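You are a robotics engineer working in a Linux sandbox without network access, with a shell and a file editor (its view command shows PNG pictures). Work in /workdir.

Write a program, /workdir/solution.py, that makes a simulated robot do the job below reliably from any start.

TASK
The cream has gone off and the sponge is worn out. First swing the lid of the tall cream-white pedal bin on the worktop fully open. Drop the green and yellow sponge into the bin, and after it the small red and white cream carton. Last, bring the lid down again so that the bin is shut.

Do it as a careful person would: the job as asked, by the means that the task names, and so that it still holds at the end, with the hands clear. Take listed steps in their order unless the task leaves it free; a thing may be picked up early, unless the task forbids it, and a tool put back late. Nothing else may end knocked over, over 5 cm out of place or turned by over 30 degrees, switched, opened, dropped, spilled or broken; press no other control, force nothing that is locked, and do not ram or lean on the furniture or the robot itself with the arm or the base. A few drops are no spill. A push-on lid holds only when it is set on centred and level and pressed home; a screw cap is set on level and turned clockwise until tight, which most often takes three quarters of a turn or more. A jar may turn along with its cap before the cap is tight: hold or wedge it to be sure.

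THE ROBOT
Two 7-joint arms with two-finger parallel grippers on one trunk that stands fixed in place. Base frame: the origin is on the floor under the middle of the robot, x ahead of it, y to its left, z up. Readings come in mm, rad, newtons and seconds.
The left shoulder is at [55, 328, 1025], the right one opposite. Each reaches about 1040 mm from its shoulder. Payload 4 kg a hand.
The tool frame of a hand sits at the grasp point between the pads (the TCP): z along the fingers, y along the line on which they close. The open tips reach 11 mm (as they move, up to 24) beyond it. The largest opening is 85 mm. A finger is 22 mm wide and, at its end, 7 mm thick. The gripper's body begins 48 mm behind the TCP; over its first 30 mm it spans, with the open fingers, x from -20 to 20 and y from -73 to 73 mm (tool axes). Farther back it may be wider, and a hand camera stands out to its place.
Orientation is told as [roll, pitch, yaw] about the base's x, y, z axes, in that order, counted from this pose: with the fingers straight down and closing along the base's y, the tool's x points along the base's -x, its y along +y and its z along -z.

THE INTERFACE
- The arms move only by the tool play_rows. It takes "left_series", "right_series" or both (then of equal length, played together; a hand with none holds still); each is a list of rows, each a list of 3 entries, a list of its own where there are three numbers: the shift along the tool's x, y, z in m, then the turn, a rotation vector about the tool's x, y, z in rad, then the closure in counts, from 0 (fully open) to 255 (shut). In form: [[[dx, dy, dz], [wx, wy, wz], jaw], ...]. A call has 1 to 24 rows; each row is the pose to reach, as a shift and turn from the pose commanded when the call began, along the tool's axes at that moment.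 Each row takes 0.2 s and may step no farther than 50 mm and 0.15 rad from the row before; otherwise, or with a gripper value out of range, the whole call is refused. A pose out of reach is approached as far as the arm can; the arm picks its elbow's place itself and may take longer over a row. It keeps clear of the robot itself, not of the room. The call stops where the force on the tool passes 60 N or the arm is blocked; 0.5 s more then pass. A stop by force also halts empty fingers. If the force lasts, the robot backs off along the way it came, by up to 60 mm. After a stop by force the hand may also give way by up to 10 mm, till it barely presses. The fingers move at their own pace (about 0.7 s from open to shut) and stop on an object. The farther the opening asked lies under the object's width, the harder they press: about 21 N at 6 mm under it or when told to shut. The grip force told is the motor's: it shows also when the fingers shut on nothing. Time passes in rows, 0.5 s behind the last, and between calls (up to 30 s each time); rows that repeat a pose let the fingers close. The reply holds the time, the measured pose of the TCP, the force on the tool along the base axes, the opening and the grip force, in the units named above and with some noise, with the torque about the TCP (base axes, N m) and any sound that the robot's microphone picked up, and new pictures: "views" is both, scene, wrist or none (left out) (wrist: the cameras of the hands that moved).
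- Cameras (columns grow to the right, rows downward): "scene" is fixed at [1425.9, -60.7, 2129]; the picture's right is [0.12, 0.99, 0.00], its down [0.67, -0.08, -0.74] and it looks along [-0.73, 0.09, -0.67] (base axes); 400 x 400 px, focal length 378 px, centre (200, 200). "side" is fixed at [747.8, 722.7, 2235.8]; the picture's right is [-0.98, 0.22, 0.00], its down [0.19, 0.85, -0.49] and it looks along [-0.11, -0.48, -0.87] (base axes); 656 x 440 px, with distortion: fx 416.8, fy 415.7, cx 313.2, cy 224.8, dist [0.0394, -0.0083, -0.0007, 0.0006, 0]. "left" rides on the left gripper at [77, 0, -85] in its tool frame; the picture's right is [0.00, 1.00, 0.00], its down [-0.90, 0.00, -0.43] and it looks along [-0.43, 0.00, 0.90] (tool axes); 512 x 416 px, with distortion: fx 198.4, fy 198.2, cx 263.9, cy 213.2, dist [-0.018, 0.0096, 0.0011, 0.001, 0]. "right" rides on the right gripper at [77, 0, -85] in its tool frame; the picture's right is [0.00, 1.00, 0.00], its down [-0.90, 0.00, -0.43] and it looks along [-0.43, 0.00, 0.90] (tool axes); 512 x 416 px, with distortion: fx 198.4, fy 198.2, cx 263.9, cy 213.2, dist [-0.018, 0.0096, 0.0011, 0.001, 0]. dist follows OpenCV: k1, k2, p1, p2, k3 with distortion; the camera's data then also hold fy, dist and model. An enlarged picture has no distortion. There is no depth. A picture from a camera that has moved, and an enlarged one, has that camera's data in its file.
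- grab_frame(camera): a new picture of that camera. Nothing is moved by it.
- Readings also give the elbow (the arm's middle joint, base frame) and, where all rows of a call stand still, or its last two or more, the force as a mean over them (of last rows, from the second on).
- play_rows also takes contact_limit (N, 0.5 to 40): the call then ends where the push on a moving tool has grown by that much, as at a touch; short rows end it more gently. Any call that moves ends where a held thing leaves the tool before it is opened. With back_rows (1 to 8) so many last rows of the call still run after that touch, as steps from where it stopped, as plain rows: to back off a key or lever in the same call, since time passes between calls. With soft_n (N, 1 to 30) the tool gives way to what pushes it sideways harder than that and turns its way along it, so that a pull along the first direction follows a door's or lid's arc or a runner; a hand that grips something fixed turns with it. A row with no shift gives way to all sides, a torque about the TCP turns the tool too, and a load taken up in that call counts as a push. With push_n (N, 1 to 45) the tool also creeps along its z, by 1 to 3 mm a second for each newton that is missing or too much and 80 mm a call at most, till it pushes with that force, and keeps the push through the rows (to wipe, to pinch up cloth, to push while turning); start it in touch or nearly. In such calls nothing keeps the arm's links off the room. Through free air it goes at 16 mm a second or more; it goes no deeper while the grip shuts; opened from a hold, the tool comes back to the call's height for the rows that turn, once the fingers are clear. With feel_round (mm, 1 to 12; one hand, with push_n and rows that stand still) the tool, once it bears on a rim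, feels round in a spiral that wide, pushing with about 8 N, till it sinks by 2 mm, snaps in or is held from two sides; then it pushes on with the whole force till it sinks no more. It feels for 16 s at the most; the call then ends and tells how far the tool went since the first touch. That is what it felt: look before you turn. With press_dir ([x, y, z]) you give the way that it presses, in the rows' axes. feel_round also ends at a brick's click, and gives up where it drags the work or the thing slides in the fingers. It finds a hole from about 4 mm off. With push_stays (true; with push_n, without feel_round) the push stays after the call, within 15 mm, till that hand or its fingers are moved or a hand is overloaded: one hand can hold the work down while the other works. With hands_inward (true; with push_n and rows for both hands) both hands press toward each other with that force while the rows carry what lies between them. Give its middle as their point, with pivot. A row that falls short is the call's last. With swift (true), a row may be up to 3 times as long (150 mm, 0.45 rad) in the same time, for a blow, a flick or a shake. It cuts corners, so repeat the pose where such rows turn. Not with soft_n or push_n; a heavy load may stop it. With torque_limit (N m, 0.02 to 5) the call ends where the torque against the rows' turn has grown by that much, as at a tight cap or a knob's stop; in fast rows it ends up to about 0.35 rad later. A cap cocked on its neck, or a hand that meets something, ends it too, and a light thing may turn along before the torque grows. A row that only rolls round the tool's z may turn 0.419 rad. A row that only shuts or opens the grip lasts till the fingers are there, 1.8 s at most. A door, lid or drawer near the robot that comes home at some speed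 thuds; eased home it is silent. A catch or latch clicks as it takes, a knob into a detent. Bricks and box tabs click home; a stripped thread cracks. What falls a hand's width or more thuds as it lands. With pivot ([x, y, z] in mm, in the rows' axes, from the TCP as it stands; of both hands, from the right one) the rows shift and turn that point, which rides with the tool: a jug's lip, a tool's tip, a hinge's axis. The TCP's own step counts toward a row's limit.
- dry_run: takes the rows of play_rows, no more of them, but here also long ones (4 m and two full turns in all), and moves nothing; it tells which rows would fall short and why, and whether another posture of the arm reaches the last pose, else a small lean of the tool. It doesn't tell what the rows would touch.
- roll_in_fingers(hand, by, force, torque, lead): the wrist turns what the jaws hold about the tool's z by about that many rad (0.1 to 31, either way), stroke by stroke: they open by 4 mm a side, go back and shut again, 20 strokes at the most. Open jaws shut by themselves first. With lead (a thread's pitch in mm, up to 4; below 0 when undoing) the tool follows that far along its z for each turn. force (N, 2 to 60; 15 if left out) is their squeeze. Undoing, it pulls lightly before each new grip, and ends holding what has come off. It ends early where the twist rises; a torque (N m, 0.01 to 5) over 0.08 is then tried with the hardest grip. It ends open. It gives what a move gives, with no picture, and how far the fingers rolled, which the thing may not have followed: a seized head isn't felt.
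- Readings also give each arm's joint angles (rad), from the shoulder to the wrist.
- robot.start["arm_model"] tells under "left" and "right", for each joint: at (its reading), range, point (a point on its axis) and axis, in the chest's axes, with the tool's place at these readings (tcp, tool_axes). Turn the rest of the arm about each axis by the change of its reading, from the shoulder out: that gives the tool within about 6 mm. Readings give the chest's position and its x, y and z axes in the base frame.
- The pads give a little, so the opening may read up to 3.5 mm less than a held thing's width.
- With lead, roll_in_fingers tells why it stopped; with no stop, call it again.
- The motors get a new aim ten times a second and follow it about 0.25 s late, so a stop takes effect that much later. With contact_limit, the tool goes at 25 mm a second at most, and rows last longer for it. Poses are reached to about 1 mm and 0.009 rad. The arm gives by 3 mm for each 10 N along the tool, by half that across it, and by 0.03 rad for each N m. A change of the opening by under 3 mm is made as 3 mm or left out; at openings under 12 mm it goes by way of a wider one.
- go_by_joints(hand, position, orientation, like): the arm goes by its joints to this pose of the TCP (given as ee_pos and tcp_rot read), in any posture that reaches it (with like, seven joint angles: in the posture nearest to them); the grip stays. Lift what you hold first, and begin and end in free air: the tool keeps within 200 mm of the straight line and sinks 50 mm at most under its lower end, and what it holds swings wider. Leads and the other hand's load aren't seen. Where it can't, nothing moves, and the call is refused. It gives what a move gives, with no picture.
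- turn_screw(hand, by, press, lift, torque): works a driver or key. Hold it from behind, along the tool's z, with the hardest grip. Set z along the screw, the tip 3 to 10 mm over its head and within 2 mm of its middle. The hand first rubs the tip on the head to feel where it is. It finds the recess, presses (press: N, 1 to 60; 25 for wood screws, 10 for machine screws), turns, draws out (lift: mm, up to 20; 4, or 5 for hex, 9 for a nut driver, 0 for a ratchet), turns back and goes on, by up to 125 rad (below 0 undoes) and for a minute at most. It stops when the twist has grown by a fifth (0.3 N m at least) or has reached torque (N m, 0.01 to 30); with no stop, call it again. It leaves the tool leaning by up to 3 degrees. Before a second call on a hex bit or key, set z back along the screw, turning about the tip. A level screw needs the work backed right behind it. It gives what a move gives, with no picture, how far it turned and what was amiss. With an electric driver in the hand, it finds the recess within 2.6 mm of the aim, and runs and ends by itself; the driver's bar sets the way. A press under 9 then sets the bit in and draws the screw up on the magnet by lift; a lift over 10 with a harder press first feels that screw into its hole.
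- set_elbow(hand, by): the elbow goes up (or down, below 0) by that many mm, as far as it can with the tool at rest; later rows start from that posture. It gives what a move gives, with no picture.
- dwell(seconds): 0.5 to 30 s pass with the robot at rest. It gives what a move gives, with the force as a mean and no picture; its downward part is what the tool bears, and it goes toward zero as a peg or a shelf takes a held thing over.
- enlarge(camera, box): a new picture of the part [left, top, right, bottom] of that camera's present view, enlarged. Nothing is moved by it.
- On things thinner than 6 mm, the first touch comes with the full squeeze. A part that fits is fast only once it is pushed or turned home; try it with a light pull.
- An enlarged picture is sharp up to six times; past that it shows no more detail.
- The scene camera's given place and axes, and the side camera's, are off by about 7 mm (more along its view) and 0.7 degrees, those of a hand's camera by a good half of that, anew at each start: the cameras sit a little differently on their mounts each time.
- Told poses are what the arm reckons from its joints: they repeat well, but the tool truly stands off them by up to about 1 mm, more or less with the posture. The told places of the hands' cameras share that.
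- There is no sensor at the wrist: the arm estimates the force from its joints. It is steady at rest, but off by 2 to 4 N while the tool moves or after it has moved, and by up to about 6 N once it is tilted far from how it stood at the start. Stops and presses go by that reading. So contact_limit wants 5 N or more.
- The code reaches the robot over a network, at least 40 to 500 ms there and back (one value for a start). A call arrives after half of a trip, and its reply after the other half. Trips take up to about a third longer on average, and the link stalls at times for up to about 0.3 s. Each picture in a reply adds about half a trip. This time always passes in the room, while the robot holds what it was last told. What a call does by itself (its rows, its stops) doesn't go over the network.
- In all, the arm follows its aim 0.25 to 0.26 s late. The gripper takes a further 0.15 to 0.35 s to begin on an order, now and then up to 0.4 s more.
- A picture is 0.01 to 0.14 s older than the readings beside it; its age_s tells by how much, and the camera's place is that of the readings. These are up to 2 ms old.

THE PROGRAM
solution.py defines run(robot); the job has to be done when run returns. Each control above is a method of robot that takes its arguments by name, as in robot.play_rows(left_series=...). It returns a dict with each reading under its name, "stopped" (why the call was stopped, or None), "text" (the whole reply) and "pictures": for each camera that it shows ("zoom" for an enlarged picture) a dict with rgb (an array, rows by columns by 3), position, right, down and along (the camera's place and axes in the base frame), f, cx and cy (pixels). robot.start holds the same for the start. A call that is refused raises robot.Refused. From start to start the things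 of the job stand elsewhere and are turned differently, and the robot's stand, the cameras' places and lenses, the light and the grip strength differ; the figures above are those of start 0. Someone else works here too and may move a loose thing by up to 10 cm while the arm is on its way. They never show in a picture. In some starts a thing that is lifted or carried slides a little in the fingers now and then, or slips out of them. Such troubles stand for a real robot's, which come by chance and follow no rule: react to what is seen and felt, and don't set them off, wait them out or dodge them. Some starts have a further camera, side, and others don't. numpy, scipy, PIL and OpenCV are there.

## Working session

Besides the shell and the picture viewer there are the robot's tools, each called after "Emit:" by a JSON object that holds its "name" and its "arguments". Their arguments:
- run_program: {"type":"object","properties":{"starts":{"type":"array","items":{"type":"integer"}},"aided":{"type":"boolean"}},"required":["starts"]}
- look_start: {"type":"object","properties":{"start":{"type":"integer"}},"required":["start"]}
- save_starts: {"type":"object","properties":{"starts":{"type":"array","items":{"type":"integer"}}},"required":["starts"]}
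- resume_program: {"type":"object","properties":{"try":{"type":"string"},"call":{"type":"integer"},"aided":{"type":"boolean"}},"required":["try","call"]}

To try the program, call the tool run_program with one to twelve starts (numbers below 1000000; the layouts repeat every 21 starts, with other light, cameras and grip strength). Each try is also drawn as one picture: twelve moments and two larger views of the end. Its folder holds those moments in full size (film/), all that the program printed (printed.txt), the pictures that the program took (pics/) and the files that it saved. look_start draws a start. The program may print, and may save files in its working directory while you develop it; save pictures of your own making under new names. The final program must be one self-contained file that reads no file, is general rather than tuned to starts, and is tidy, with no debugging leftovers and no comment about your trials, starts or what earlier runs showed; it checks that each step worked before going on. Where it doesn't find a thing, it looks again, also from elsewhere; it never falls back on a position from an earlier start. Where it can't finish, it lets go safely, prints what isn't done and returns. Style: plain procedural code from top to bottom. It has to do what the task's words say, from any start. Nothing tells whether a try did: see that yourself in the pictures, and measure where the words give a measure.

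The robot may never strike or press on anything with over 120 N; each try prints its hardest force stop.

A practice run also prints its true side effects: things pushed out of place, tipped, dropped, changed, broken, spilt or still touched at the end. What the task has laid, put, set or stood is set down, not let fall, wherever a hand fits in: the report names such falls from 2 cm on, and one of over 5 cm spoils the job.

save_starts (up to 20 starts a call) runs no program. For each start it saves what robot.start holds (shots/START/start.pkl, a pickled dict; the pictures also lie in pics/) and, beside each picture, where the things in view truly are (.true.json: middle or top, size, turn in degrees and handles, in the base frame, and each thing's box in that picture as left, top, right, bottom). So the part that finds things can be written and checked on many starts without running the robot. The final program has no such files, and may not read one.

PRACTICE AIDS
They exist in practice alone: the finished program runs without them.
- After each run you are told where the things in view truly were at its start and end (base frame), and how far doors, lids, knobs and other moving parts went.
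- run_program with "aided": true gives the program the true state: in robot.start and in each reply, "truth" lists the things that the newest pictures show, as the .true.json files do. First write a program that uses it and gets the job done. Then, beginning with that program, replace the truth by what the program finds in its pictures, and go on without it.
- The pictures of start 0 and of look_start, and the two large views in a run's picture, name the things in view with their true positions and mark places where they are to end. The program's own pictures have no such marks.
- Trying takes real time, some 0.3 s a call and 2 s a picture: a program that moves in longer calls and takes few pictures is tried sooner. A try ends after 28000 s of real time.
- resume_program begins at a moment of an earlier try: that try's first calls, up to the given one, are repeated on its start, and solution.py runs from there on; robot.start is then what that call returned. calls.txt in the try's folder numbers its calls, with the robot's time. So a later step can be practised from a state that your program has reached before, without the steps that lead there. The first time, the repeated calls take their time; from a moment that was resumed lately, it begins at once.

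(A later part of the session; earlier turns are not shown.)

```bash
cd /workdir/dev && cat p2_move.py p3_plan.py
```

```text
# ---------------------------------------------------------------- moving

def note(reply):
    NOW.update(reply)
    return reply


def other_hand(hand):
    return HANDS[hand == "left"]


def joints(hand):
    return np.array(NOW[hand + "_joint angles"])


def tool_pose(hand):
    r = Rotation.from_euler("xyz", NOW[hand + "_tcp_rot"]).as_matrix() @ TOOL_DOWN
    return np.array(NOW[hand + "_ee_pos"]), r


def set_opening(robot, hand, opening):
    """Open or shut the fingers and return the opening they reach."""
    JAW[hand] = int(round(255 * (1 - opening / FULL_OPENING)))
    note(robot.play_rows(**{hand + "_series": [[[0, 0, 0], [0, 0, 0], JAW[hand]]]}))
    return NOW[hand + "_gripper_width"]


def glide(robot, hand, poses, step=35, step_turn=0.1, **limits):
    """Move the tool on straight lines through the poses; true if it arrives."""
    way = steps_through([tool_pose(hand)] + poses, step, step_turn)
    for first in range(0, len(way), 24):
        p, r = tool_pose(hand)
        part = way[first:first + 24]
        rows = [[(r.T @ (to_p - p) / 1000).tolist(), turn_vector(r.T @ to_r).tolist(), JAW[hand]]
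                for to_p, to_r in part]
        reply = note(robot.play_rows(**{hand + "_series": rows}, **limits))
        if reply["stopped"] or np.linalg.norm(tool_pose(hand)[0] - part[-1][0]) > 10:
            return False
    return True


def pose_of(hand, q):
    p, r, _, _ = forward(hand, q)
    return p[0], r[0]


def glide_to_posture(robot, hand, goal, within, **how):
    """Move the tool straight to a posture's pose if that is free and ends near the posture."""
    need = min(25, clearance(hand, np.array([joints(hand), goal]), **how).min() - 6)
    pose = pose_of(hand, goal)
    end = foresee(hand, steps_through([tool_pose(hand), pose], 25, 0.08), need, **how)
    return end is not None and np.abs(end - goal).max() < within and glide(robot, hand, [pose])


def go_by_joints(robot, hand, goal, barred, **how):
    """Go to a posture in short legs in joint space. A leg that goes wrong is barred."""
    first = joints(hand)
    for q in np.linspace(first, goal, int(np.abs(goal - first).max() / 1.1) + 2)[1:]:
        p, r = pose_of(hand, q)
        orientation = Rotation.from_matrix(r @ TOOL_DOWN).as_euler("xyz")
        try:
            note(robot.go_by_joints(hand=hand, position=p.tolist(),
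                                    orientation=orientation.tolist(), like=q.tolist()))
        except robot.Refused:
            if not glide_to_posture(robot, hand, q, 0.35, **how):
                barred.append(joints(hand))
        if np.abs(joints(hand) - q).max() > 0.35:
            barred.append(q)
            return False
    return True


def is_at(hand, q):
    """Whether the tool stands at the pose of this posture."""
    (p, r), (to_p, to_r) = tool_pose(hand), pose_of(hand, q)
    return np.linalg.norm(p - to_p) < 8 and np.linalg.norm(turn_vector(r.T @ to_r)) < 0.04


def travel(robot, hand, goal, **how):
    """Take the arm through free air to a posture; true if the tool gets to its pose."""
    barred = []
    for _ in range(5):
        if glide_to_posture(robot, hand, goal, 0.3, **how):
            return True
        route = find_route(hand, goal, barred, **how)
        if route is None:
            return False
        if is_at(hand, route[0]) or glide_to_posture(robot, hand, route[0], 0.35, **how):
            if all(go_by_joints(robot, hand, q, barred, **how) for q in route[1:]):
                if not is_at(hand, goal):
                    glide_to_posture(robot, hand, goal, 0.8, **how)
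            if is_at(hand, goal):
                return True
    return False


def raise_hands(robot):
    """Draw both hands back toward the shoulders and up above the bin's height."""
    for hand in HANDS:
        p, r = tool_pose(hand)
        back = unit((ARM[hand]["shoulder"] - p) * [1, 1, 0])
        drawn = p + 45 * back
        raised = np.array([drawn[0], drawn[1], max(p[2], BIN_RIM + 105)])
        tilted = turn(0.6 * np.cross(back, -UP)) @ r
        glide(robot, hand, [(drawn, r), (raised, tilted)], step_turn=0.08)


def rest(robot, hand):
    """Fold an arm up and outward, clear of the lid's swing and of the other arm's work."""
    options = np.array([[outward, -0.5, 0, 1.6, 0, 1.2, 0] for outward in (-0.7, -1.3, -1.9, 0)])
    room = np.min([clearance(hand, options, a) for a in np.linspace(0, LID_OPEN, 4)], axis=0)
    for q in options[np.argsort(-np.minimum(room, 130), kind="stable")[:2]]:
        if np.abs(joints(hand) - q).max() < 0.35 or travel(robot, hand, q):
            return True
    return False


# ---------------------------------------------------------------- plans

def fork_depth(tilt):
    """How much of the tab lies between the fingers."""
    return 22 + 18 * np.sin(tilt)


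def fork_opening(style):
    return max(26, fork_depth(style["tilt"]) * np.sin(style["tilt"]) + 19)


def fork_pose(style, angle, back=0.0):
    """Pose with the tab loose between the fingers, for the lid at this angle.

    The hand comes from one side of the tab. As the lid rises its swing toward the front goes
    from one value to another, and it tilts toward the lid's underside to stay within reach.
    """
    share = min(angle / LID_OPEN, 1)
    swing = style["swing"][0] + share * (style["swing"][1] - style["swing"][0])
    tilt, side = style["tilt"] * share ** 2, style["side"]
    inward = np.array([-np.sin(swing), side * np.cos(swing), 0])
    outward = np.array([np.cos(swing), side * np.sin(swing), 0])
    z = inward * np.cos(tilt) + UP * np.sin(tilt)
    depth = fork_depth(tilt)
    tip = np.array([BIN_RADIUS + 6, side * (depth - TAB_HALF_WIDTH), 2]) + 11 * outward
    p = tip - inward * depth / 2 + z * (depth / 2 * np.cos(tilt) - TIP_REACH - back)
    middle, axes = lid_frame(WORLD["bin"], angle)
    return middle + axes @ p, axes @ tool_axes(z, outward)


def fork_path(style, opening):
    """Lid angles and poses for going in at the tab, swinging the lid and drawing out."""
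    stages = [(0.0, 70), (0.0, 35)] + [(a, 0) for a in np.linspace(0, LID_OPEN, 15)]
    stages += [(LID_OPEN, 35), (LID_OPEN, 70)]
    if opening:
        stages[-3:] = [(angle + FORK_PLAY, back) for angle, back in stages[-3:]]
    else:
        stages.reverse()
    return np.minimum([a for a, _ in stages], LID_OPEN), [fork_pose(style, *stage) for stage in stages]


def plan_swing(hands, opening):
    """Ways to swing the lid as (hand, style, first posture), the best first."""
    ends = [(0, 0), (20, 0), (40, 0), (-12, 0), (0, 15), (20, 15), (0, 30), (-12, 30), (0, 42),
            (-12, 42), (-12, 52)]
    styles = [{"side": side, "swing": np.radians([first, last]), "tilt": np.radians(tilt)}
              for side in (1, -1) for first in (0, 25, 50, 75) for last, tilt in ends]
    angles = fork_path(styles[0], False)[0]
    paths = stack_paths([fork_path(style, False)[1] for style in styles])
    price = np.array([2.5 * s["tilt"] + 0.5 * abs(s["swing"][0] - s["swing"][1]) for s in styles])
    plans = []
    for hand in hands:
        q, which = postures(hand, list(zip(paths[0][:, 2], paths[1][:, 2])), 24)
        if not len(q):
            continue
        q = follow(hand, q, [part[which][:, 1::-1] for part in paths])[0][:, -1]
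        trails, cost = follow(hand, q, [part[which] for part in paths])
        trails, first = trails[:, 1:], trails[:, -1 if opening else 1]
        cost += price[which] + effort(hand, first)
        best = np.argsort(cost)[:150]
        cost = cost[best] + crowding(hand, trails[best], 12, angles, opening=45, at_tab=True)
        plans += [(c, hand, styles[which[k]], first[k]) for c, k in zip(cost, best) if c < np.inf]
    return [plan[1:] for plan in sorted(plans, key=lambda plan: plan[0])]


def grasp_poses(thing):
    """Poses that grip a thing, each with its price and the distance to come in from."""
    centre, axes, size = thing["centre"], thing["axes"], thing["size"]
    top = 2 * centre[2] - WORKTOP
    tall = top > WORKTOP + 80
    height = max(top - 26, WORKTOP + 27)
    out = []
    for k, sign in itertools.product(range(3), (1, -1)):
        if abs(axes[2, k]) > 0.5 or size[k] > 70:
            continue
        y = sign * axes[:, k]
        upright = tool_axes(-UP, np.cross(y, -UP))
        for lean, slant in itertools.product((0, 15, -15, 30, -30, 45, -45), (0, 10, -10, 20, -20)):
            if tall and abs(slant) > 10:
                continue
            r = upright @ turn(np.radians([0, lean, 0])) @ turn(np.radians([slant, 0, 0]))
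            rise = 0 if tall else 35 * np.sin(np.radians(abs(slant))) + abs(lean) / 15
            p = np.array([centre[0], centre[1], height + rise])
            if not tall:
                p -= r[:, 2] * [8, 8, 0]
            back = max(OVER_CLUTTER + 75 - p[2], 115 * -r[2, 2]) / -r[2, 2]
            out.append((p, r, abs(lean) / (60 if tall else 30) + abs(slant) / 8, back))
    return out


def load_balls(thing, p, r):
    """Balls in the tool frame that cover a thing gripped at this pose."""
    size = np.sort(thing["size"])
    along = thing["axes"][:, np.argmax(thing["size"])] * (size[2] - size[0]) / 2
    centres = (thing["centre"] + np.outer([-1, 0, 1], along) - p) @ r
    return np.column_stack([centres, np.full(3, np.hypot(size[0], size[1]) / 2 + 4)])


def ways_round_lid(start, hand):
    """Short lines over the worktop from a point to the bin's axis that pass the open lid."""
    goal = np.array([*WORLD["bin"][:2], 0])
    front, sideways, _ = lid_frame(WORLD["bin"], 0.0)[1].T
    sideways = sideways * np.sign(sideways @ (ARM[hand]["shoulder"] - goal))
    lines = []
    for room in (60, 85, 115):
        behind, beside, before = (goal + along * front + (BIN_RADIUS + room) * sideways
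                                  for along in (-175 - room / 2, -140, -120 + room / 2))
        for vias in ([], [before], [beside], [behind, before]):
            line = np.array([start * [1, 1, 0]] + vias + [goal])
            probe = np.vstack([np.linspace(a, b, 12) for a, b in zip(line, line[1:])])
            gaps = bin_gap(probe[None] + (HINGE_Z + 125) * UP, LID_OPEN)[0]
            if gaps.min() > min(0.8 * room, gaps[0] - 5):
                if vias or not lines:
                    lines.append(line)
                break
    return lines


def plan_carry(hand, q, load):
    """Cost and corner poses of the best way from a posture to over the open bin, or None."""
    p, r = pose_of(hand, q)
    reach_down = np.max(load[:, 3] - load[:, :3] @ r[2])
    clear = p + UP * max(0, OVER_CLUTTER + 20 + reach_down - p[2])
    toward = azimuth(WORLD["bin"] - ARM[hand]["shoulder"])
    corners, prices = [], []
    for (rank, line), dip, swing, roll in itertools.product(
            enumerate(ways_round_lid(p + r @ load[1, :3], hand)),
            np.radians([60, 45, 30, 15]), np.radians([0, 30, -30]), np.radians(range(0, 360, 30))):
        z = heading(toward + swing) * np.cos(dip) - UP * np.sin(dip)
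        end = tool_axes(z, UP) @ turn([0, 0, roll])
        twist = np.linalg.norm(turn_vector(r.T @ end))
        if abs(end[2, 1]) > 0.45 or twist > 2.1:
            continue
        level = BIN_RIM + 25 + max(np.max(load[:, 3] - load[:, :3] @ end[2]), 45)
        way = [(point - end @ load[1, :3] * [1, 1, 0] + level * UP, end) for point in line]
        price = 0.3 * rank + 0.6 * twist + abs(end[2, 1])
        corners.append([(p, r)] + way)
        prices.append(price)
        if len(way) > 2:
            corners.append([(p, r), (clear, r)] + way[1:])
            prices.append(price + 0.3)
    if not corners:
        return None
    paths = stack_paths([steps_through(way, 45, 0.13) for way in corners])
    trails, cost = follow(hand, np.tile(q, (len(corners), 1)), paths)
    cost += prices
    best = np.flatnonzero(cost < np.inf)
    cost = cost[best] + crowding(hand, trails[best], 8, opening=60, low=True, load=load)
    return (cost.min(), corners[best[cost.argmin()]][1:]) if np.any(cost < np.inf) else None


def plan_grasp(thing, hands):
    """The best way to take a thing from which it can be carried to the bin, or None."""
    grasps = grasp_poses(thing)
    paths = stack_paths([[(p - r[:, 2] * back * k / 4, r) for k in range(1, 5)]
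                         for p, r, _, back in grasps])
    options = []
    for hand in hands:
        q, which = postures(hand, [grasp[:2] for grasp in grasps], 14)
        if not len(q):
            continue
        trails, cost = follow(hand, q, [part[which] for part in paths])
        cost += np.array([grasp[2] for grasp in grasps])[which] + effort(hand, trails[:, -1])
        best = np.argsort(cost)[:200]
        cost = cost[best] + crowding(hand, trails[best], 8, opening=FULL_OPENING, low=True)
        options += [(c, hand, which[k], trails[k]) for c, k in zip(cost, best) if c < np.inf]
    plans, tried = [], []
    for cost, hand, k, trail in sorted(options, key=lambda option: option[0]):
        if len(tried) >= (6 if plans else 30):
            break
        if any(hand == h and np.abs(trail[0] - q).max() < 0.5 for h, q in tried):
            continue
        tried.append((hand, trail[0]))
        p, r, _, back = grasps[k]
        lifted = solve(hand, trail[:1], p + 50 * UP, r, 6)[0][0]
        carry = plan_carry(hand, lifted, load_balls(thing, p, r))
        if carry:
            plans.append((cost + carry[0], {"hand": hand, "p": p, "r": r, "back": back,
                                            "posture": trail[-1], "carry": carry[1]}))
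    return min(plans, key=lambda plan: plan[0])[1] if plans else None


def plan_view(hands, target, bearing, height, distance):
    """Hands and postures whose camera sees the target from about this bearing, the best first."""
    poses, prices = [], []
    for off, rise, far, roll in itertools.product((0, 20, -20, 45, -45), (0, 15, -15),
                                                  (1, 0.8, 1.3), (0, 45, -45)):
        up = height + np.radians(rise)
        sight = -heading(bearing + np.radians(off)) * np.cos(up) - UP * np.sin(up)
        r = tool_axes(sight, UP) @ turn([0, 0, np.radians(roll)]) @ turn([0, 0.12, 0])
        poses.append((target - sight * distance * far - r @ CAMERA_PLACE, r))
        prices.append(abs(off) / 25 + abs(rise) / 20 + 3 * abs(far - 1) + abs(roll) / 60)
    options = []
    for hand in hands:
        q, which = postures(hand, poses, 6)
        cost = np.array(prices)[which] + effort(hand, q) + crowding(hand, q[:, None], ROOMY)
        options += [(cost[k], hand, q[k]) for k in np.argsort(cost)[:3] if cost[k] < np.inf]
    return [option[1:] for option in sorted(options, key=lambda option: option[0])]
```

```bash
cd /workdir/dev && cat p4_see.py m_aided.py aid.py off.py vis.py
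```

```text
# ---------------------------------------------------------------- pictures

def block(xs, ys, zs):
    return np.array(list(itertools.product(xs, ys, zs)), float)


def rings(profile, count=48):
    """Points on a body of revolution, from its (radius, height) pairs."""
    circle = heading(np.linspace(0, 2 * np.pi, count, endpoint=False))
    return np.vstack([radius * circle + height * UP for radius, height in profile])


def project(view, points):
    """Pixels and depths of points in a view."""
    seen = (points - view["position"]) @ view["axes"]
    return view["centre"] + view["focus"] * seen[..., :2] / np.maximum(seen[..., 2:], 1), seen[..., 2]


def silhouette(view, points):
    """The points that bound a convex body in a view, in order round it, and their pixels."""
    pixels, depth = project(view, points)
    ahead = np.flatnonzero(depth > 10)
    if len(ahead) >= 3:
        ahead = ahead[cv2.convexHull(pixels[ahead].astype("f4"), returnPoints=False)[:, 0]]
    return points[ahead], pixels[ahead]


def paint(image, view, points, value):
    pixels = silhouette(view, points)[1]
    if len(pixels) >= 3:
        cv2.fillConvexPoly(image, np.round(pixels * 8).astype("i4"), value, shift=3)


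def robot_mask(view):
    """1 where a view shows the room, 0 where the robot's arms may be in the way."""
    mask = np.ones(view["rgb"].shape[:2], "f4")
    ball = rings([(np.cos(a), np.sin(a)) for a in np.linspace(-1.3, 1.3, 5)], 10)
    for hand in HANDS:
        centres, radii = arm_balls(hand, joints(hand))
        balls = centres[0][:, None] + radii[:, None, None] * ball
        if view["name"] != hand:
            for k in range(len(balls)):
                paint(mask, view, balls[k:k + 2 if k < 12 else k + 1].reshape(-1, 3), 0)
            continue
        p, r = tool_pose(hand)
        y = NOW[hand + "_gripper_width"] / 2
        tip = TIP_REACH + 3 - 12 * (2 * y / FULL_OPENING) ** 2
        for side in (1, -1):
            pad = block((-12, 12), (side * (y - 3), side * (y + 10)), (tip - 45, tip))
            links = np.vstack([block((-18, 18), (side * (y - 1), side * (y + 27)), [tip - 48]),
                               block((-20, 20), (0, side * (48 + y / 2)), [-66])])
            for part in (pad, links):
                paint(mask, view, p + part @ r.T, 0)
        paint(mask, view, p + block((-30, 30), (-36, 36), (-90, -56)) @ r.T, 0)
    return mask


def make_view(name, picture):
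    """A picture freed of distortion, with its camera, its brightness and the robot's mask."""
    rgb = np.ascontiguousarray(picture["rgb"]).astype("u1")
    focus = np.array([picture["f"], picture.get("fy", picture["f"])])
    centre = np.array([picture["cx"], picture["cy"]]) - 0.5
    inside = np.ones(rgb.shape[:2], "f4")
    if picture.get("dist") is not None:
        matrix = np.vstack([np.column_stack([np.diag(focus), centre]), UP])
        rgb, inside = (cv2.undistort(image, matrix, np.array(picture["dist"], float))
                       for image in (rgb, inside))
    view = {"name": name, "position": np.array(picture["position"]), "focus": focus,
            "axes": np.column_stack([picture[key] for key in ("right", "down", "along")]),
            "centre": centre, "rgb": rgb, "lid": WORLD["lid"],
            "grey": cv2.GaussianBlur(rgb.astype("f4").mean(2), (0, 0), 0.7)}
    view["free"] = robot_mask(view) * inside
    return view


def sample(image, pixels):
    return map_coordinates(image, [pixels[..., 1], pixels[..., 0]], order=1)


# ---------------------------------------------------------------- finding the bin

DOME = rings([(124.5, -4), (124.5, 6), (110, 18.5), (90, 26.5), (50, 30)])
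DRUMS = [rings([(126, WORKTOP), (126, WORKTOP + 19)]),
         rings([(123, WORKTOP + 19), (123, BIN_RIM - 9)]),
         rings([(124.5, BIN_RIM - 9), (124.5, BIN_RIM)])]  # dark foot, body, dark band
HINGE = block((-127.5, -119), (-39, 39), (BIN_RIM - 30, BIN_RIM + 10))
TAB_EDGES = [block([np.sqrt(125 ** 2 - y ** 2), 144], [y], (-0.5, 4.5)) for y in (-37, -12, 12, 37)]


def bin_parts(place, angle, eye, plain=False):
    """The bin as convex parts (points, cream?, on the lid?), from hindmost to foremost.

    plain: without the tab and the hinge, for a bin whose front is not known.
    """
    foot, axes = np.array([place[0], place[1], 0]), lid_frame(place, 0.0)[1]
    middle, lid_axes = lid_frame(place, angle)
    body = [(foot + drum, k == 1, False) for k, drum in enumerate(DRUMS)]
    lid = [(middle + DOME @ lid_axes.T, True, True)]
    if plain:
        return body + lid
    lid += [(middle + np.vstack(TAB_EDGES[k:k + 2]) @ lid_axes.T, False, True) for k in range(3)]
    radial, _, normal = (eye - middle) @ lid_axes
    if radial < -50 and normal > 0:
        lid.reverse()
    parts = body + lid if normal > 0 else lid + body
    if (eye - foot) @ axes[:, 0] < 50 and angle < 0.2:
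        parts.append((foot + HINGE @ axes.T, False, False))
    return parts


def outline(view, parts):
    """The visible edges of convex parts that should show in a picture.

    Returns points on them, the way (in pixels) to their lighter side, whether that side is
    certain, and whether they move with the lid.
    """
    hulls = [silhouette(view, points) + tuple(marks) for points, *marks in parts]
    hulls = [hull for hull in hulls if len(hull[0]) >= 3]
    points, inward, owner = [np.zeros((0, 3))], [np.zeros((0, 2))], []
    for k, (corners, pixels, _, _) in enumerate(hulls):
        sides = np.roll(corners, -1, 0) - corners
        lengths = np.linalg.norm(np.cross(sides, unit(corners - view["position"])), axis=1)
        run = np.append(0, np.cumsum(lengths))
        share, side = np.modf(np.interp(np.arange(2, run[-1], 4), run, np.arange(len(run))))
        side = side.astype(int)
        points.append(corners[side] + share[:, None] * sides[side])
        inward.append(unit((np.roll(pixels, -1, 0) - pixels)[side] @ [[0, 1], [-1, 0]]))
        owner += [k] * len(side)
    points, inward, owner = np.vstack(points), np.vstack(inward), np.array(owner, int)
    pixels, depth = project(view, points)
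    probes = pixels + np.array([1, -1])[:, None, None] * inward * view["focus"] / depth[:, None]
    front = np.full((2, len(points)), -1)
    for k, (_, corners, _, _) in enumerate(hulls):
        normals = (np.roll(corners, -1, 0) - corners) @ [[0, 1], [-1, 0]]
        front[(probes @ normals.T >= (corners * normals).sum(1)).all(-1)] = k
    inner, outer = front
    cream, on_lid = np.array([hull[2:] for hull in hulls] + [(False, False)]).T
    keep = (inner == owner) & (outer < owner)
    keep &= (cream[inner] != cream[outer]) | (on_lid[inner] & (outer < 0))
    toward = np.where(cream[owner, None], inward, -inward)
    return points[keep], toward[keep], outer[keep] >= 0, on_lid[owner[keep]]


def contrast(view, parts, gap, shifts=np.zeros((1, 3))):
    """How much of an outline is lighter on its light side, for each shift of the parts."""
    points, toward, _, _ = outline(view, parts)
    pixels, depth = project(view, points + shifts[:, None])
    across = toward * (gap * view["focus"][0] / np.maximum(depth, 50))[..., None]
    total = np.zeros(len(shifts))
    for far in (0.6, 1.3):
        light, dark = (pixels + side * far * across for side in (1, -1))
        ratio = (sample(view["grey"], light) + 15) / (sample(view["grey"], dark) + 15)
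        seen = sample(view["free"], light) * sample(view["free"], dark) * (depth > 50)
        total += (np.tanh(np.log(ratio) / 0.35) * seen).sum(1)
    return total / 2


def bin_candidates(views):
    """Likely places (x, y) of the shut bin in reach, the best first."""
    whole = np.vstack([DRUMS[1], DOME + HINGE_Z * UP])
    shifts = block(range(-52, 53, 15), range(-52, 53, 15), [0])
    places, scores = [], []
    for anchor in block(range(180, 1000, 120), range(-840, 841, 120), [0]):
        places.append(anchor + shifts)
        scores.append(sum(contrast(view, [(whole + anchor, True, False)], 18, shifts)
                          for view in views))
    places, scores = np.vstack(places)[:, :2], np.concatenate(scores)
    best = []
    for _ in range(3):
        best.append(places[scores.argmax()]); LAST.setdefault('sc',[]).append(scores.max())
        scores[np.linalg.norm(places - best[-1], axis=1) < 130] = -np.inf
    return best


def match_edges(view, points, toward, certain, reach):
    """How far (mm) beside each outline point the clearest edge lies, and which are in view."""
    pixels, depth = project(view, points)
    scale = view["focus"][0] / depth
    span = np.maximum(reach * scale, 2.5)
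    places = np.linspace(-1, 1, 41)
    line = pixels[:, None] + (places * span[:, None])[..., None] * toward[:, None]
    nudge = toward[:, None] * np.maximum(0.8, span / 20)[:, None, None]
    step = sample(view["grey"], line + nudge) - sample(view["grey"], line - nudge)
    step = np.where(certain[:, None], step, np.maximum(step, -0.6 * step))
    free = sample(view["free"], line + 2 * nudge) * sample(view["free"], line - 2 * nudge) > 0.99
    peak = (step * free * (1 - 0.5 * places ** 2))[:, 1:-1].argmax(1) + 1
    before, top, after = (step[np.arange(len(step)), peak + k] for k in (-1, 0, 1))
    found = (top > 5) & (top >= before) & (top >= after) & free[:, 20]
    between = (after - before) / np.maximum(2 * (2 * top - before - after), 1e-6)
    return np.where(found, (places[peak] + between / 20) * span / scale, np.nan), free[:, 20]


def remount(view, fix):
    """A view whose camera is shifted and turned a little on its mount."""
    return dict(view, position=view["position"] + view["axes"] @ fix[:3],
                axes=view["axes"] @ turn(fix[3:]))


def fit_bin(views, place, angle, doubt, plain=False):
    """Fit the bin's place and its lid's angle to the edges in views.

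    doubt: how far off the given x, y, heading and angle may be. The errors of the cameras'
    mounts are fitted along. Also returns these, and the share of each view's outline that its
    picture bears out.
    """
    names = sorted({view["name"] for view in views})
    spread = np.concatenate([doubt] + [MOUNT_ERROR[name in HANDS] for name in names])
    first = np.append(place, [angle] + [0] * 6 * len(names))
    guess = first.copy()
    for reach in (18, 18, 12, 12, 8, 8, 5, 4, 3, 3):
        normal, right, shares = np.diag(spread ** -2.0), (first - guess) / spread ** 2, []
        middle, axes = lid_frame(guess[:3], 0.0)
        for view in views:
            k = 4 + 6 * names.index(view["name"])
            view = remount(view, guess[k:k + 6])
            parts = bin_parts(guess[:3], guess[3], view["position"], plain)
            points, toward, certain, on_lid = outline(view, parts)
            offset, visible = match_edges(view, points, toward, certain, reach)
            shares.append(np.sum(~np.isnan(offset)) / (visible.sum() + 10))
            sight, along = points - view["position"], view["axes"][:, 2]
            across = toward @ view["axes"][:, :2].T
            across -= np.outer((across * sight).sum(1) / (sight @ along), along)
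            rows = np.zeros((len(points), len(guess)))
            rows[:, :2] = across[:, :2]
            rows[:, 2] = np.cross(points - middle, across)[:, 2]
            rows[:, 3] = on_lid * (np.cross(across, points - middle + 125 * axes[:, 0]) @ axes[:, 1])
            rows[:, k:k + 3] = -across @ view["axes"]
            rows[:, k + 3:k + 6] = np.cross(across, sight) @ view["axes"]
            noise = np.hypot(2.5, 2 * (sight @ along) / view["focus"][0])
            weight = np.nan_to_num(1 / noise ** 2 / (1 + (offset / (0.4 * reach)) ** 2))
            normal += rows.T @ (rows * weight[:, None])
            right += rows.T @ np.nan_to_num(offset * weight)
        guess += np.linalg.solve(normal, right)
    return guess[:3], guess[3], dict(zip(names, guess[4:].reshape(-1, 6))), np.array(shares)


LAST = {}
MOUNT_ERROR = ([4.5, 4.5, 8, 0.008, 0.008, 0.008], [2.5, 2.5, 3, 0.0045, 0.0045, 0.0045])
import json
np.set_printoptions(precision=2,suppress=True,linewidth=200)
TRUE={}
SHOT=[]
LOG=open('log.txt','w')
def log(*a): print(*a,file=LOG,flush=True)
def warn(*a): log(*a); print(*a)
def snap(robot,cam,tag,zoom=None):
    r=note(robot.grab_frame(camera=cam))
    for t in r.get('truth',[]): TRUE[t['name']]=t
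    if not r['pictures']: return true_things(TRUE)
    SHOT.append(dict(tag=tag,cam=cam,T=dict(TRUE),seen=[t['name'] for t in r.get('truth',[])],q={h:joints(h).tolist() for h in HANDS},w={h:NOW[h+'_gripper_width'] for h in HANDS}))
    c=r['pictures'][cam]
    if zoom is not None:
        d=zoom[0]-c['position']; z=d@c['along']; u=c['cx']+c['f']*(d@c['right'])/z; v=c['cy']+c['f']*(d@c['down'])/z; k=zoom[1]*c['f']/z
        H,W=c['rgb'].shape[:2]
        try:
            robot.enlarge(camera=cam,box=[int(max(0,u-k)),int(max(0,v-k)),int(min(W,u+k)),int(min(H,v+k))])
            SHOT.append(dict(SHOT[-1],tag=tag+'_zoom'))
        except robot.Refused as e: log(e)
    json.dump(SHOT,open('shots.json','w'))
    return true_things(TRUE)
def say(tag,h):
    extra=[l for l in NOW['text'].split('\n') if not l.startswith(('left_','right_','chest','t:','left joints allow','right joints allow'))]
    (warn if 'fail' in tag or 'False' in tag or NOW['stopped'] else log)(tag,h,NOW['t'],tool_pose(h)[0],joints(h),'F',NOW[h+'_contact_force'],'w',NOW[h+'_gripper_width'],NOW[h+'_gripper_force'],NOW['stopped'],extra)
def park(robot,hand):
    if not rest(robot,hand): say('REST failed',hand)
def swing(robot,opening,hands):
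  failed=[]
  for k in range(5):
    for hand,style,q in [p for p in plan_swing(hands,opening) if all(p[0]!=h or np.abs(p[2]-f).max()>0.6 for h,f in failed)][:1]:
        failed.append((hand,q))
        log(hand,style,q)
        set_opening(robot,hand,fork_opening(style))
        if not travel(robot,hand,q): say('travel failed',hand); continue
        say('pre',hand)
        WORLD['bin']=snap(robot,hand,'prefork%d'%opening)['bin']
        ang,poses=fork_path(style,opening)
        if foresee(hand,poses,8,ang,opening=45,at_tab=True) is None: say('foresee failed',hand); continue
        say('in %s'%glide(robot,hand,poses[:3],step=15,contact_limit=12),hand)
        say('arc %s'%glide(robot,hand,poses[3:-3],step=14),hand)
        say('end %s'%glide(robot,hand,poses[-3:-2],step=2.5),hand)
        say('out %s'%glide(robot,hand,poses[-2:],step=15),hand)
        W=snap(robot,hand,'postfork%d'%opening); WORLD['lid']=LID_OPEN*opening
        log('lid',np.degrees(W['lid']),W['bin'])
        set_opening(robot,hand,85); park(robot,hand)
        return hand
def bin_it(robot,name):
    for k in range(5):
        thing=true_things(TRUE)[name]
        g=plan_grasp(thing,HANDS)
        if g is None: warn('no grasp',name,thing['centre']); continue
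        hand=g['hand']
        if not travel(robot,hand,g['posture']): say('travel failed',hand); continue
        say('hover',hand)
        new=snap(robot,hand,name+'_hover',(thing['centre'],90))[name]
        if np.linalg.norm(new['centre']-thing['centre'])>5: warn('MOVED',thing['centre'],new['centre']); continue
        p,r=g['p'],g['r']
        glide(robot,hand,[(p-r[:,2]*70,r)])
        new=snap(robot,hand,name+'_near')[name]
        if np.linalg.norm(new['centre']-thing['centre'])>5:
            warn('MOVED late',thing['centre'],new['centre']); glide(robot,hand,[(p-r[:,2]*g['back'],r)]); continue
        say('down %s'%glide(robot,hand,[(p,r)],contact_limit=12),hand)
        new=snap(robot,hand,name+'_at')[name]
        if np.linalg.norm(new['centre']-thing['centre'])>5: warn('MOVED very late',thing['centre'],new['centre'])
        set_opening(robot,hand,38 if name=='sponge' else 0); say('grip',hand)
        say('lift %s'%glide(robot,hand,[(p+50*UP,r)],step=15),hand)
        c=plan_carry(hand,joints(hand),load_balls(thing,p,r))
        if not c: warn('no carry')
        ok=glide(robot,hand,c[1] if c else g['carry']); say('carried %s'%ok,hand)
        snap(robot,hand,name+'_over')
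        if not ok:
            snap(robot,'scene','slip'); set_opening(robot,hand,85); park(robot,hand); snap(robot,hand,'slip_rest'); snap(robot,'scene','slip_rest'); continue
        set_opening(robot,hand,85); say('drop',hand)
        snap(robot,hand,name+'_dropped')
        park(robot,hand); return
def spy(robot):
    real=robot.go_by_joints
    def go(**kw):
        h=kw['hand']; q0=joints(h); t0=NOW['t']
        try: r=real(**kw)
        except robot.Refused as e:
            log('GBJ refused',h,q0,'->',np.array(kw['like']),e); raise
        q=np.array(r[h+'_joint angles']); d=np.abs(q-kw['like']).max()
        if d>0.3 or r['stopped']: log('GBJ',h,q0,'want',np.array(kw['like']),'got',q,'elbow want',forward(h,np.array(kw['like']))[2][0,3].round(),'got',r[h+'_elbow'],'clear %.0f'%clearance(h,np.array(kw['like']))[0],'dt %.1f'%(r['t']-t0),r['stopped'])
        return r
    robot.go_by_joints=go
def run(robot):
    spy(robot)
    note(robot.start); load_arms(robot.start); JAW.update(left=0,right=0)
    for t in robot.start['truth']: TRUE[t['name']]=t
    log('cams',list(robot.start['pictures']))
    WORLD.update(bin=None,lid=0.0)
    top=np.array([*true_things(TRUE)['bin'][:2],1200])
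    raise_hands(robot); say('raised','left'); say('raised','right')
    for cam in ('scene','left','right'): snap(robot,cam,'raised')
    WORLD['bin']=true_things(TRUE)['bin']
    for hand,sg in (('left',-1),('right',1)):
        for h,q in plan_view([hand],top,azimuth(-top)+sg*0.8,0.6,480):
            if travel(robot,h,q): break
            say('view failed',h)
        say('view',hand)
        W=snap(robot,hand,'survey',(top+40*UP,190))
        park(robot,hand)
    WORLD['bin']=W['bin']
    opener=swing(robot,True,HANDS)
    for cam in ('scene','left','right'): snap(robot,cam,'opened')
    for name in ('sponge','carton'):
        bin_it(robot,name)
    for h,q in plan_view([opener],top+80*UP,WORLD['bin'][2]+0.6*wrap(azimuth(-top)-WORLD['bin'][2]),0.55,480):
        if travel(robot,h,q): break
        say('view2 failed',h)
    WORLD['bin']=snap(robot,opener,'survey_open',(top+140*UP,220))['bin']
    last=swing(robot,False,[opener])
    if last is None: warn('NOT SHUT'); return
    for cam in ('scene','left','right'): snap(robot,cam,'end')
def true_things(T):
    l=T['pedal bin lid']; b=T['pedal bin']
    ax=np.array(l['axis']); u=np.cross(UP,ax)
    if l['now']<1:
        u=np.array(l['handles'][0])-l['pivot']
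    else:
        u=np.array(b['centre'])-l['pivot']
    out={'bin':np.array([*b['centre'][:2],azimuth(u)]),'lid':np.radians(l['now'])}
    if 'sponge' in T:
        s=T['sponge']; cs=np.array(s['corners']); e=[cs[1]-cs[0],cs[2]-cs[1]]; e=max(e,key=lambda v:np.hypot(v[0],v[1]))
        out['sponge']={'centre':np.array(s['centre']),'axes':turn(UP*azimuth(e)),'size':np.array([90,60,32.])}
    if 'single cream carton' in T:
        c=T['single cream carton']
        out['carton']={'centre':np.array(c['centre'])-[0,0,2],'axes':turn(UP*np.radians(c['yaw'])),'size':np.array([57,57,128.])}
    return out
import json,pickle,glob,os
import numpy as np, cv2
def loadpic(f):
    c=json.load(open(f[:-4]+'.json'))
    c={k:(np.array(v) if isinstance(v,list) else v) for k,v in c.items()}
    c['rgb']=cv2.imread(f)[:,:,::-1].copy(); return c
def truth(s):
    T={}
    for f in glob.glob(f'/workdir/shots/{s}/pics/*.true.json'):
        for t in json.load(open(f))['things']: T[t['name']]=t
    return T
def start(s): return pickle.load(open(f'/workdir/shots/{s}/start.pkl','rb'))
def true_bin(s):
    T=truth(s%21); l=T['pedal bin lid']; C=np.array(T['pedal bin']['centre']); C[2]=0
    u=np.array(l['handles'][0])-l['pivot']; u[2]=0; u/=np.linalg.norm(u)
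    return C,u,np.cross(u,[0,0,1.])
def rect(c,C,u,a,z,ur,ar,s=4):
    U,A=np.meshgrid(np.arange(ur[0],ur[1],1/s),np.arange(ar[0],ar[1],1/s),indexing='ij')
    P=C+U[...,None]*u+A[...,None]*a+[0,0,z]
    d=P-c['position']; zz=d@c['along']
    x=c['cx']+c['f']*(d@c['right'])/zz; y=c['cy']+c.get('fy',c['f'])*(d@c['down'])/zz
    im=cv2.remap(c['rgb'][:,:,::-1].copy(),x.astype('f4'),y.astype('f4'),cv2.INTER_LINEAR)
    for k in range(ur[0],ur[1],10):
        yy=int((k-ur[0])*s); cv2.line(im,(0,yy),(im.shape[1],yy),(0,255,0),1); cv2.putText(im,str(k),(0,yy-2),0,.4,(0,0,255))
    for k in range(ar[0],ar[1],10):
        xx=int((k-ar[0])*s); cv2.line(im,(xx,0),(xx,im.shape[0]),(0,255,0),1); cv2.putText(im,str(k),(xx+2,12),0,.4,(0,0,255))
    return im
def shots(run):
    S=json.load(open(run+'/shots.json'))
    F=[f for f in sorted(glob.glob(run+'/pics/*.png')) if not os.path.basename(f).startswith('000_')]
    assert len(F)>=len(S),(run,len(F),len(S))
    for s,f in zip(S,F): s['file']=f; s['start']=int(run.split('start')[-1]); s['run']=os.path.basename(run)
    return S
def allshots(pat='/workdir/runs/0*'):
    return [shots(r) for r in sorted(glob.glob(pat)) if os.path.exists(r+'/shots.json')]
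import time,sys,json,pickle,os
for f in ('p0_head','p1_kin','p2_move','p3_plan','p4_see','aid'): exec(open('/workdir/dev/'+f+'.py').read())
import off
np.set_printoptions(precision=2,suppress=True,linewidth=200)
_st={}
def setup(s):
    n=s['start']; key=n if n<40 else n%21
    if key not in _st: _st[key]=off.start(key)
    load_arms(_st[key])
    for h in HANDS:
        NOW[h+'_joint angles']=s['q'][h]; NOW[h+'_gripper_width']=s['w'][h]
        p,R=pose_of(h,np.array(s['q'][h])); NOW[h+'_ee_pos']=p; NOW[h+'_tcp_rot']=Rotation.from_matrix(R@TOOL_DOWN).as_euler('xyz')
    W=true_things(s['T']); WORLD.update(bin=W['bin'],lid=W['lid']); return W
def view_of(s):
    W=setup(s); v=make_view(s['cam'],off.loadpic(s['file'])); v['W']=W; v['tag']=s['tag']; v['run']=s['run']; return v
def draw(v,place=None,angle=None,sc=1,mask=True):
    im=v['rgb'][:,:,::-1].copy()
    if mask: im[v['free']<0.5]=im[v['free']<0.5]//2+np.uint8([90,0,0])
    im=cv2.resize(im,None,fx=sc,fy=sc,interpolation=cv2.INTER_CUBIC)
    if place is not None:
        P,N,_,_=outline(v,bin_parts(place,angle,v['position'])); px=project(v,P)[0]
        for a,n in zip((px+.5)*sc-.5,N):
            if np.abs(a).max()<5000:
                cv2.line(im,tuple(np.round(a).astype(int)),tuple(np.round(a+4*n).astype(int)),(0,200,0),1); cv2.circle(im,tuple(np.round(a).astype(int)),1,(0,0,255),-1)
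    cv2.putText(im,v.get('run','')+' '+v.get('tag','')+' '+v['name'],(2,12),0,.45,(255,0,255),1)
    return im
def sheet(ims,cols,f='/tmp/m.png',size=(512,416)):
    out=[]
    for im in ims:
        k=min(size[0]/im.shape[1],size[1]/im.shape[0]); im=cv2.resize(im,None,fx=k,fy=k,interpolation=cv2.INTER_AREA)
        c=np.zeros((size[1],size[0],3),'u1'); c[:im.shape[0],:im.shape[1]]=im[:size[1],:size[0]]; out.append(c)
    while len(out)%cols: out.append(out[0]*0)
    cv2.imwrite(f,np.vstack([np.hstack(out[i:i+cols]) for i in range(0,len(out),cols)]))
def draw2(v,place,angle,sc=1,crop=None):
    im=v['rgb'][:,:,::-1].copy(); im[v['free']<0.5]=im[v['free']<0.5]//2+np.uint8([90,0,0])
    im=cv2.resize(im,None,fx=sc,fy=sc,interpolation=cv2.INTER_CUBIC)
    P,N,C,_=outline(v,bin_parts(place,angle,v['position'])); o,vis=match_edges(v,P,N,C,3); px=project(v,P)[0]
    for a,oo in zip((px[vis]+.5)*sc-.5,o[vis]): cv2.circle(im,tuple(np.round(a).astype(int)),2,(0,200,0) if abs(oo)<25 else (0,0,255),-1)
    if crop: im=im[crop[1]*sc:crop[3]*sc,crop[0]*sc:crop[2]*sc].copy()
    cv2.putText(im,v.get('run','')+' '+v.get('tag','')+' '+v['name'],(2,12),0,.45,(255,0,255),1)
    return im
```

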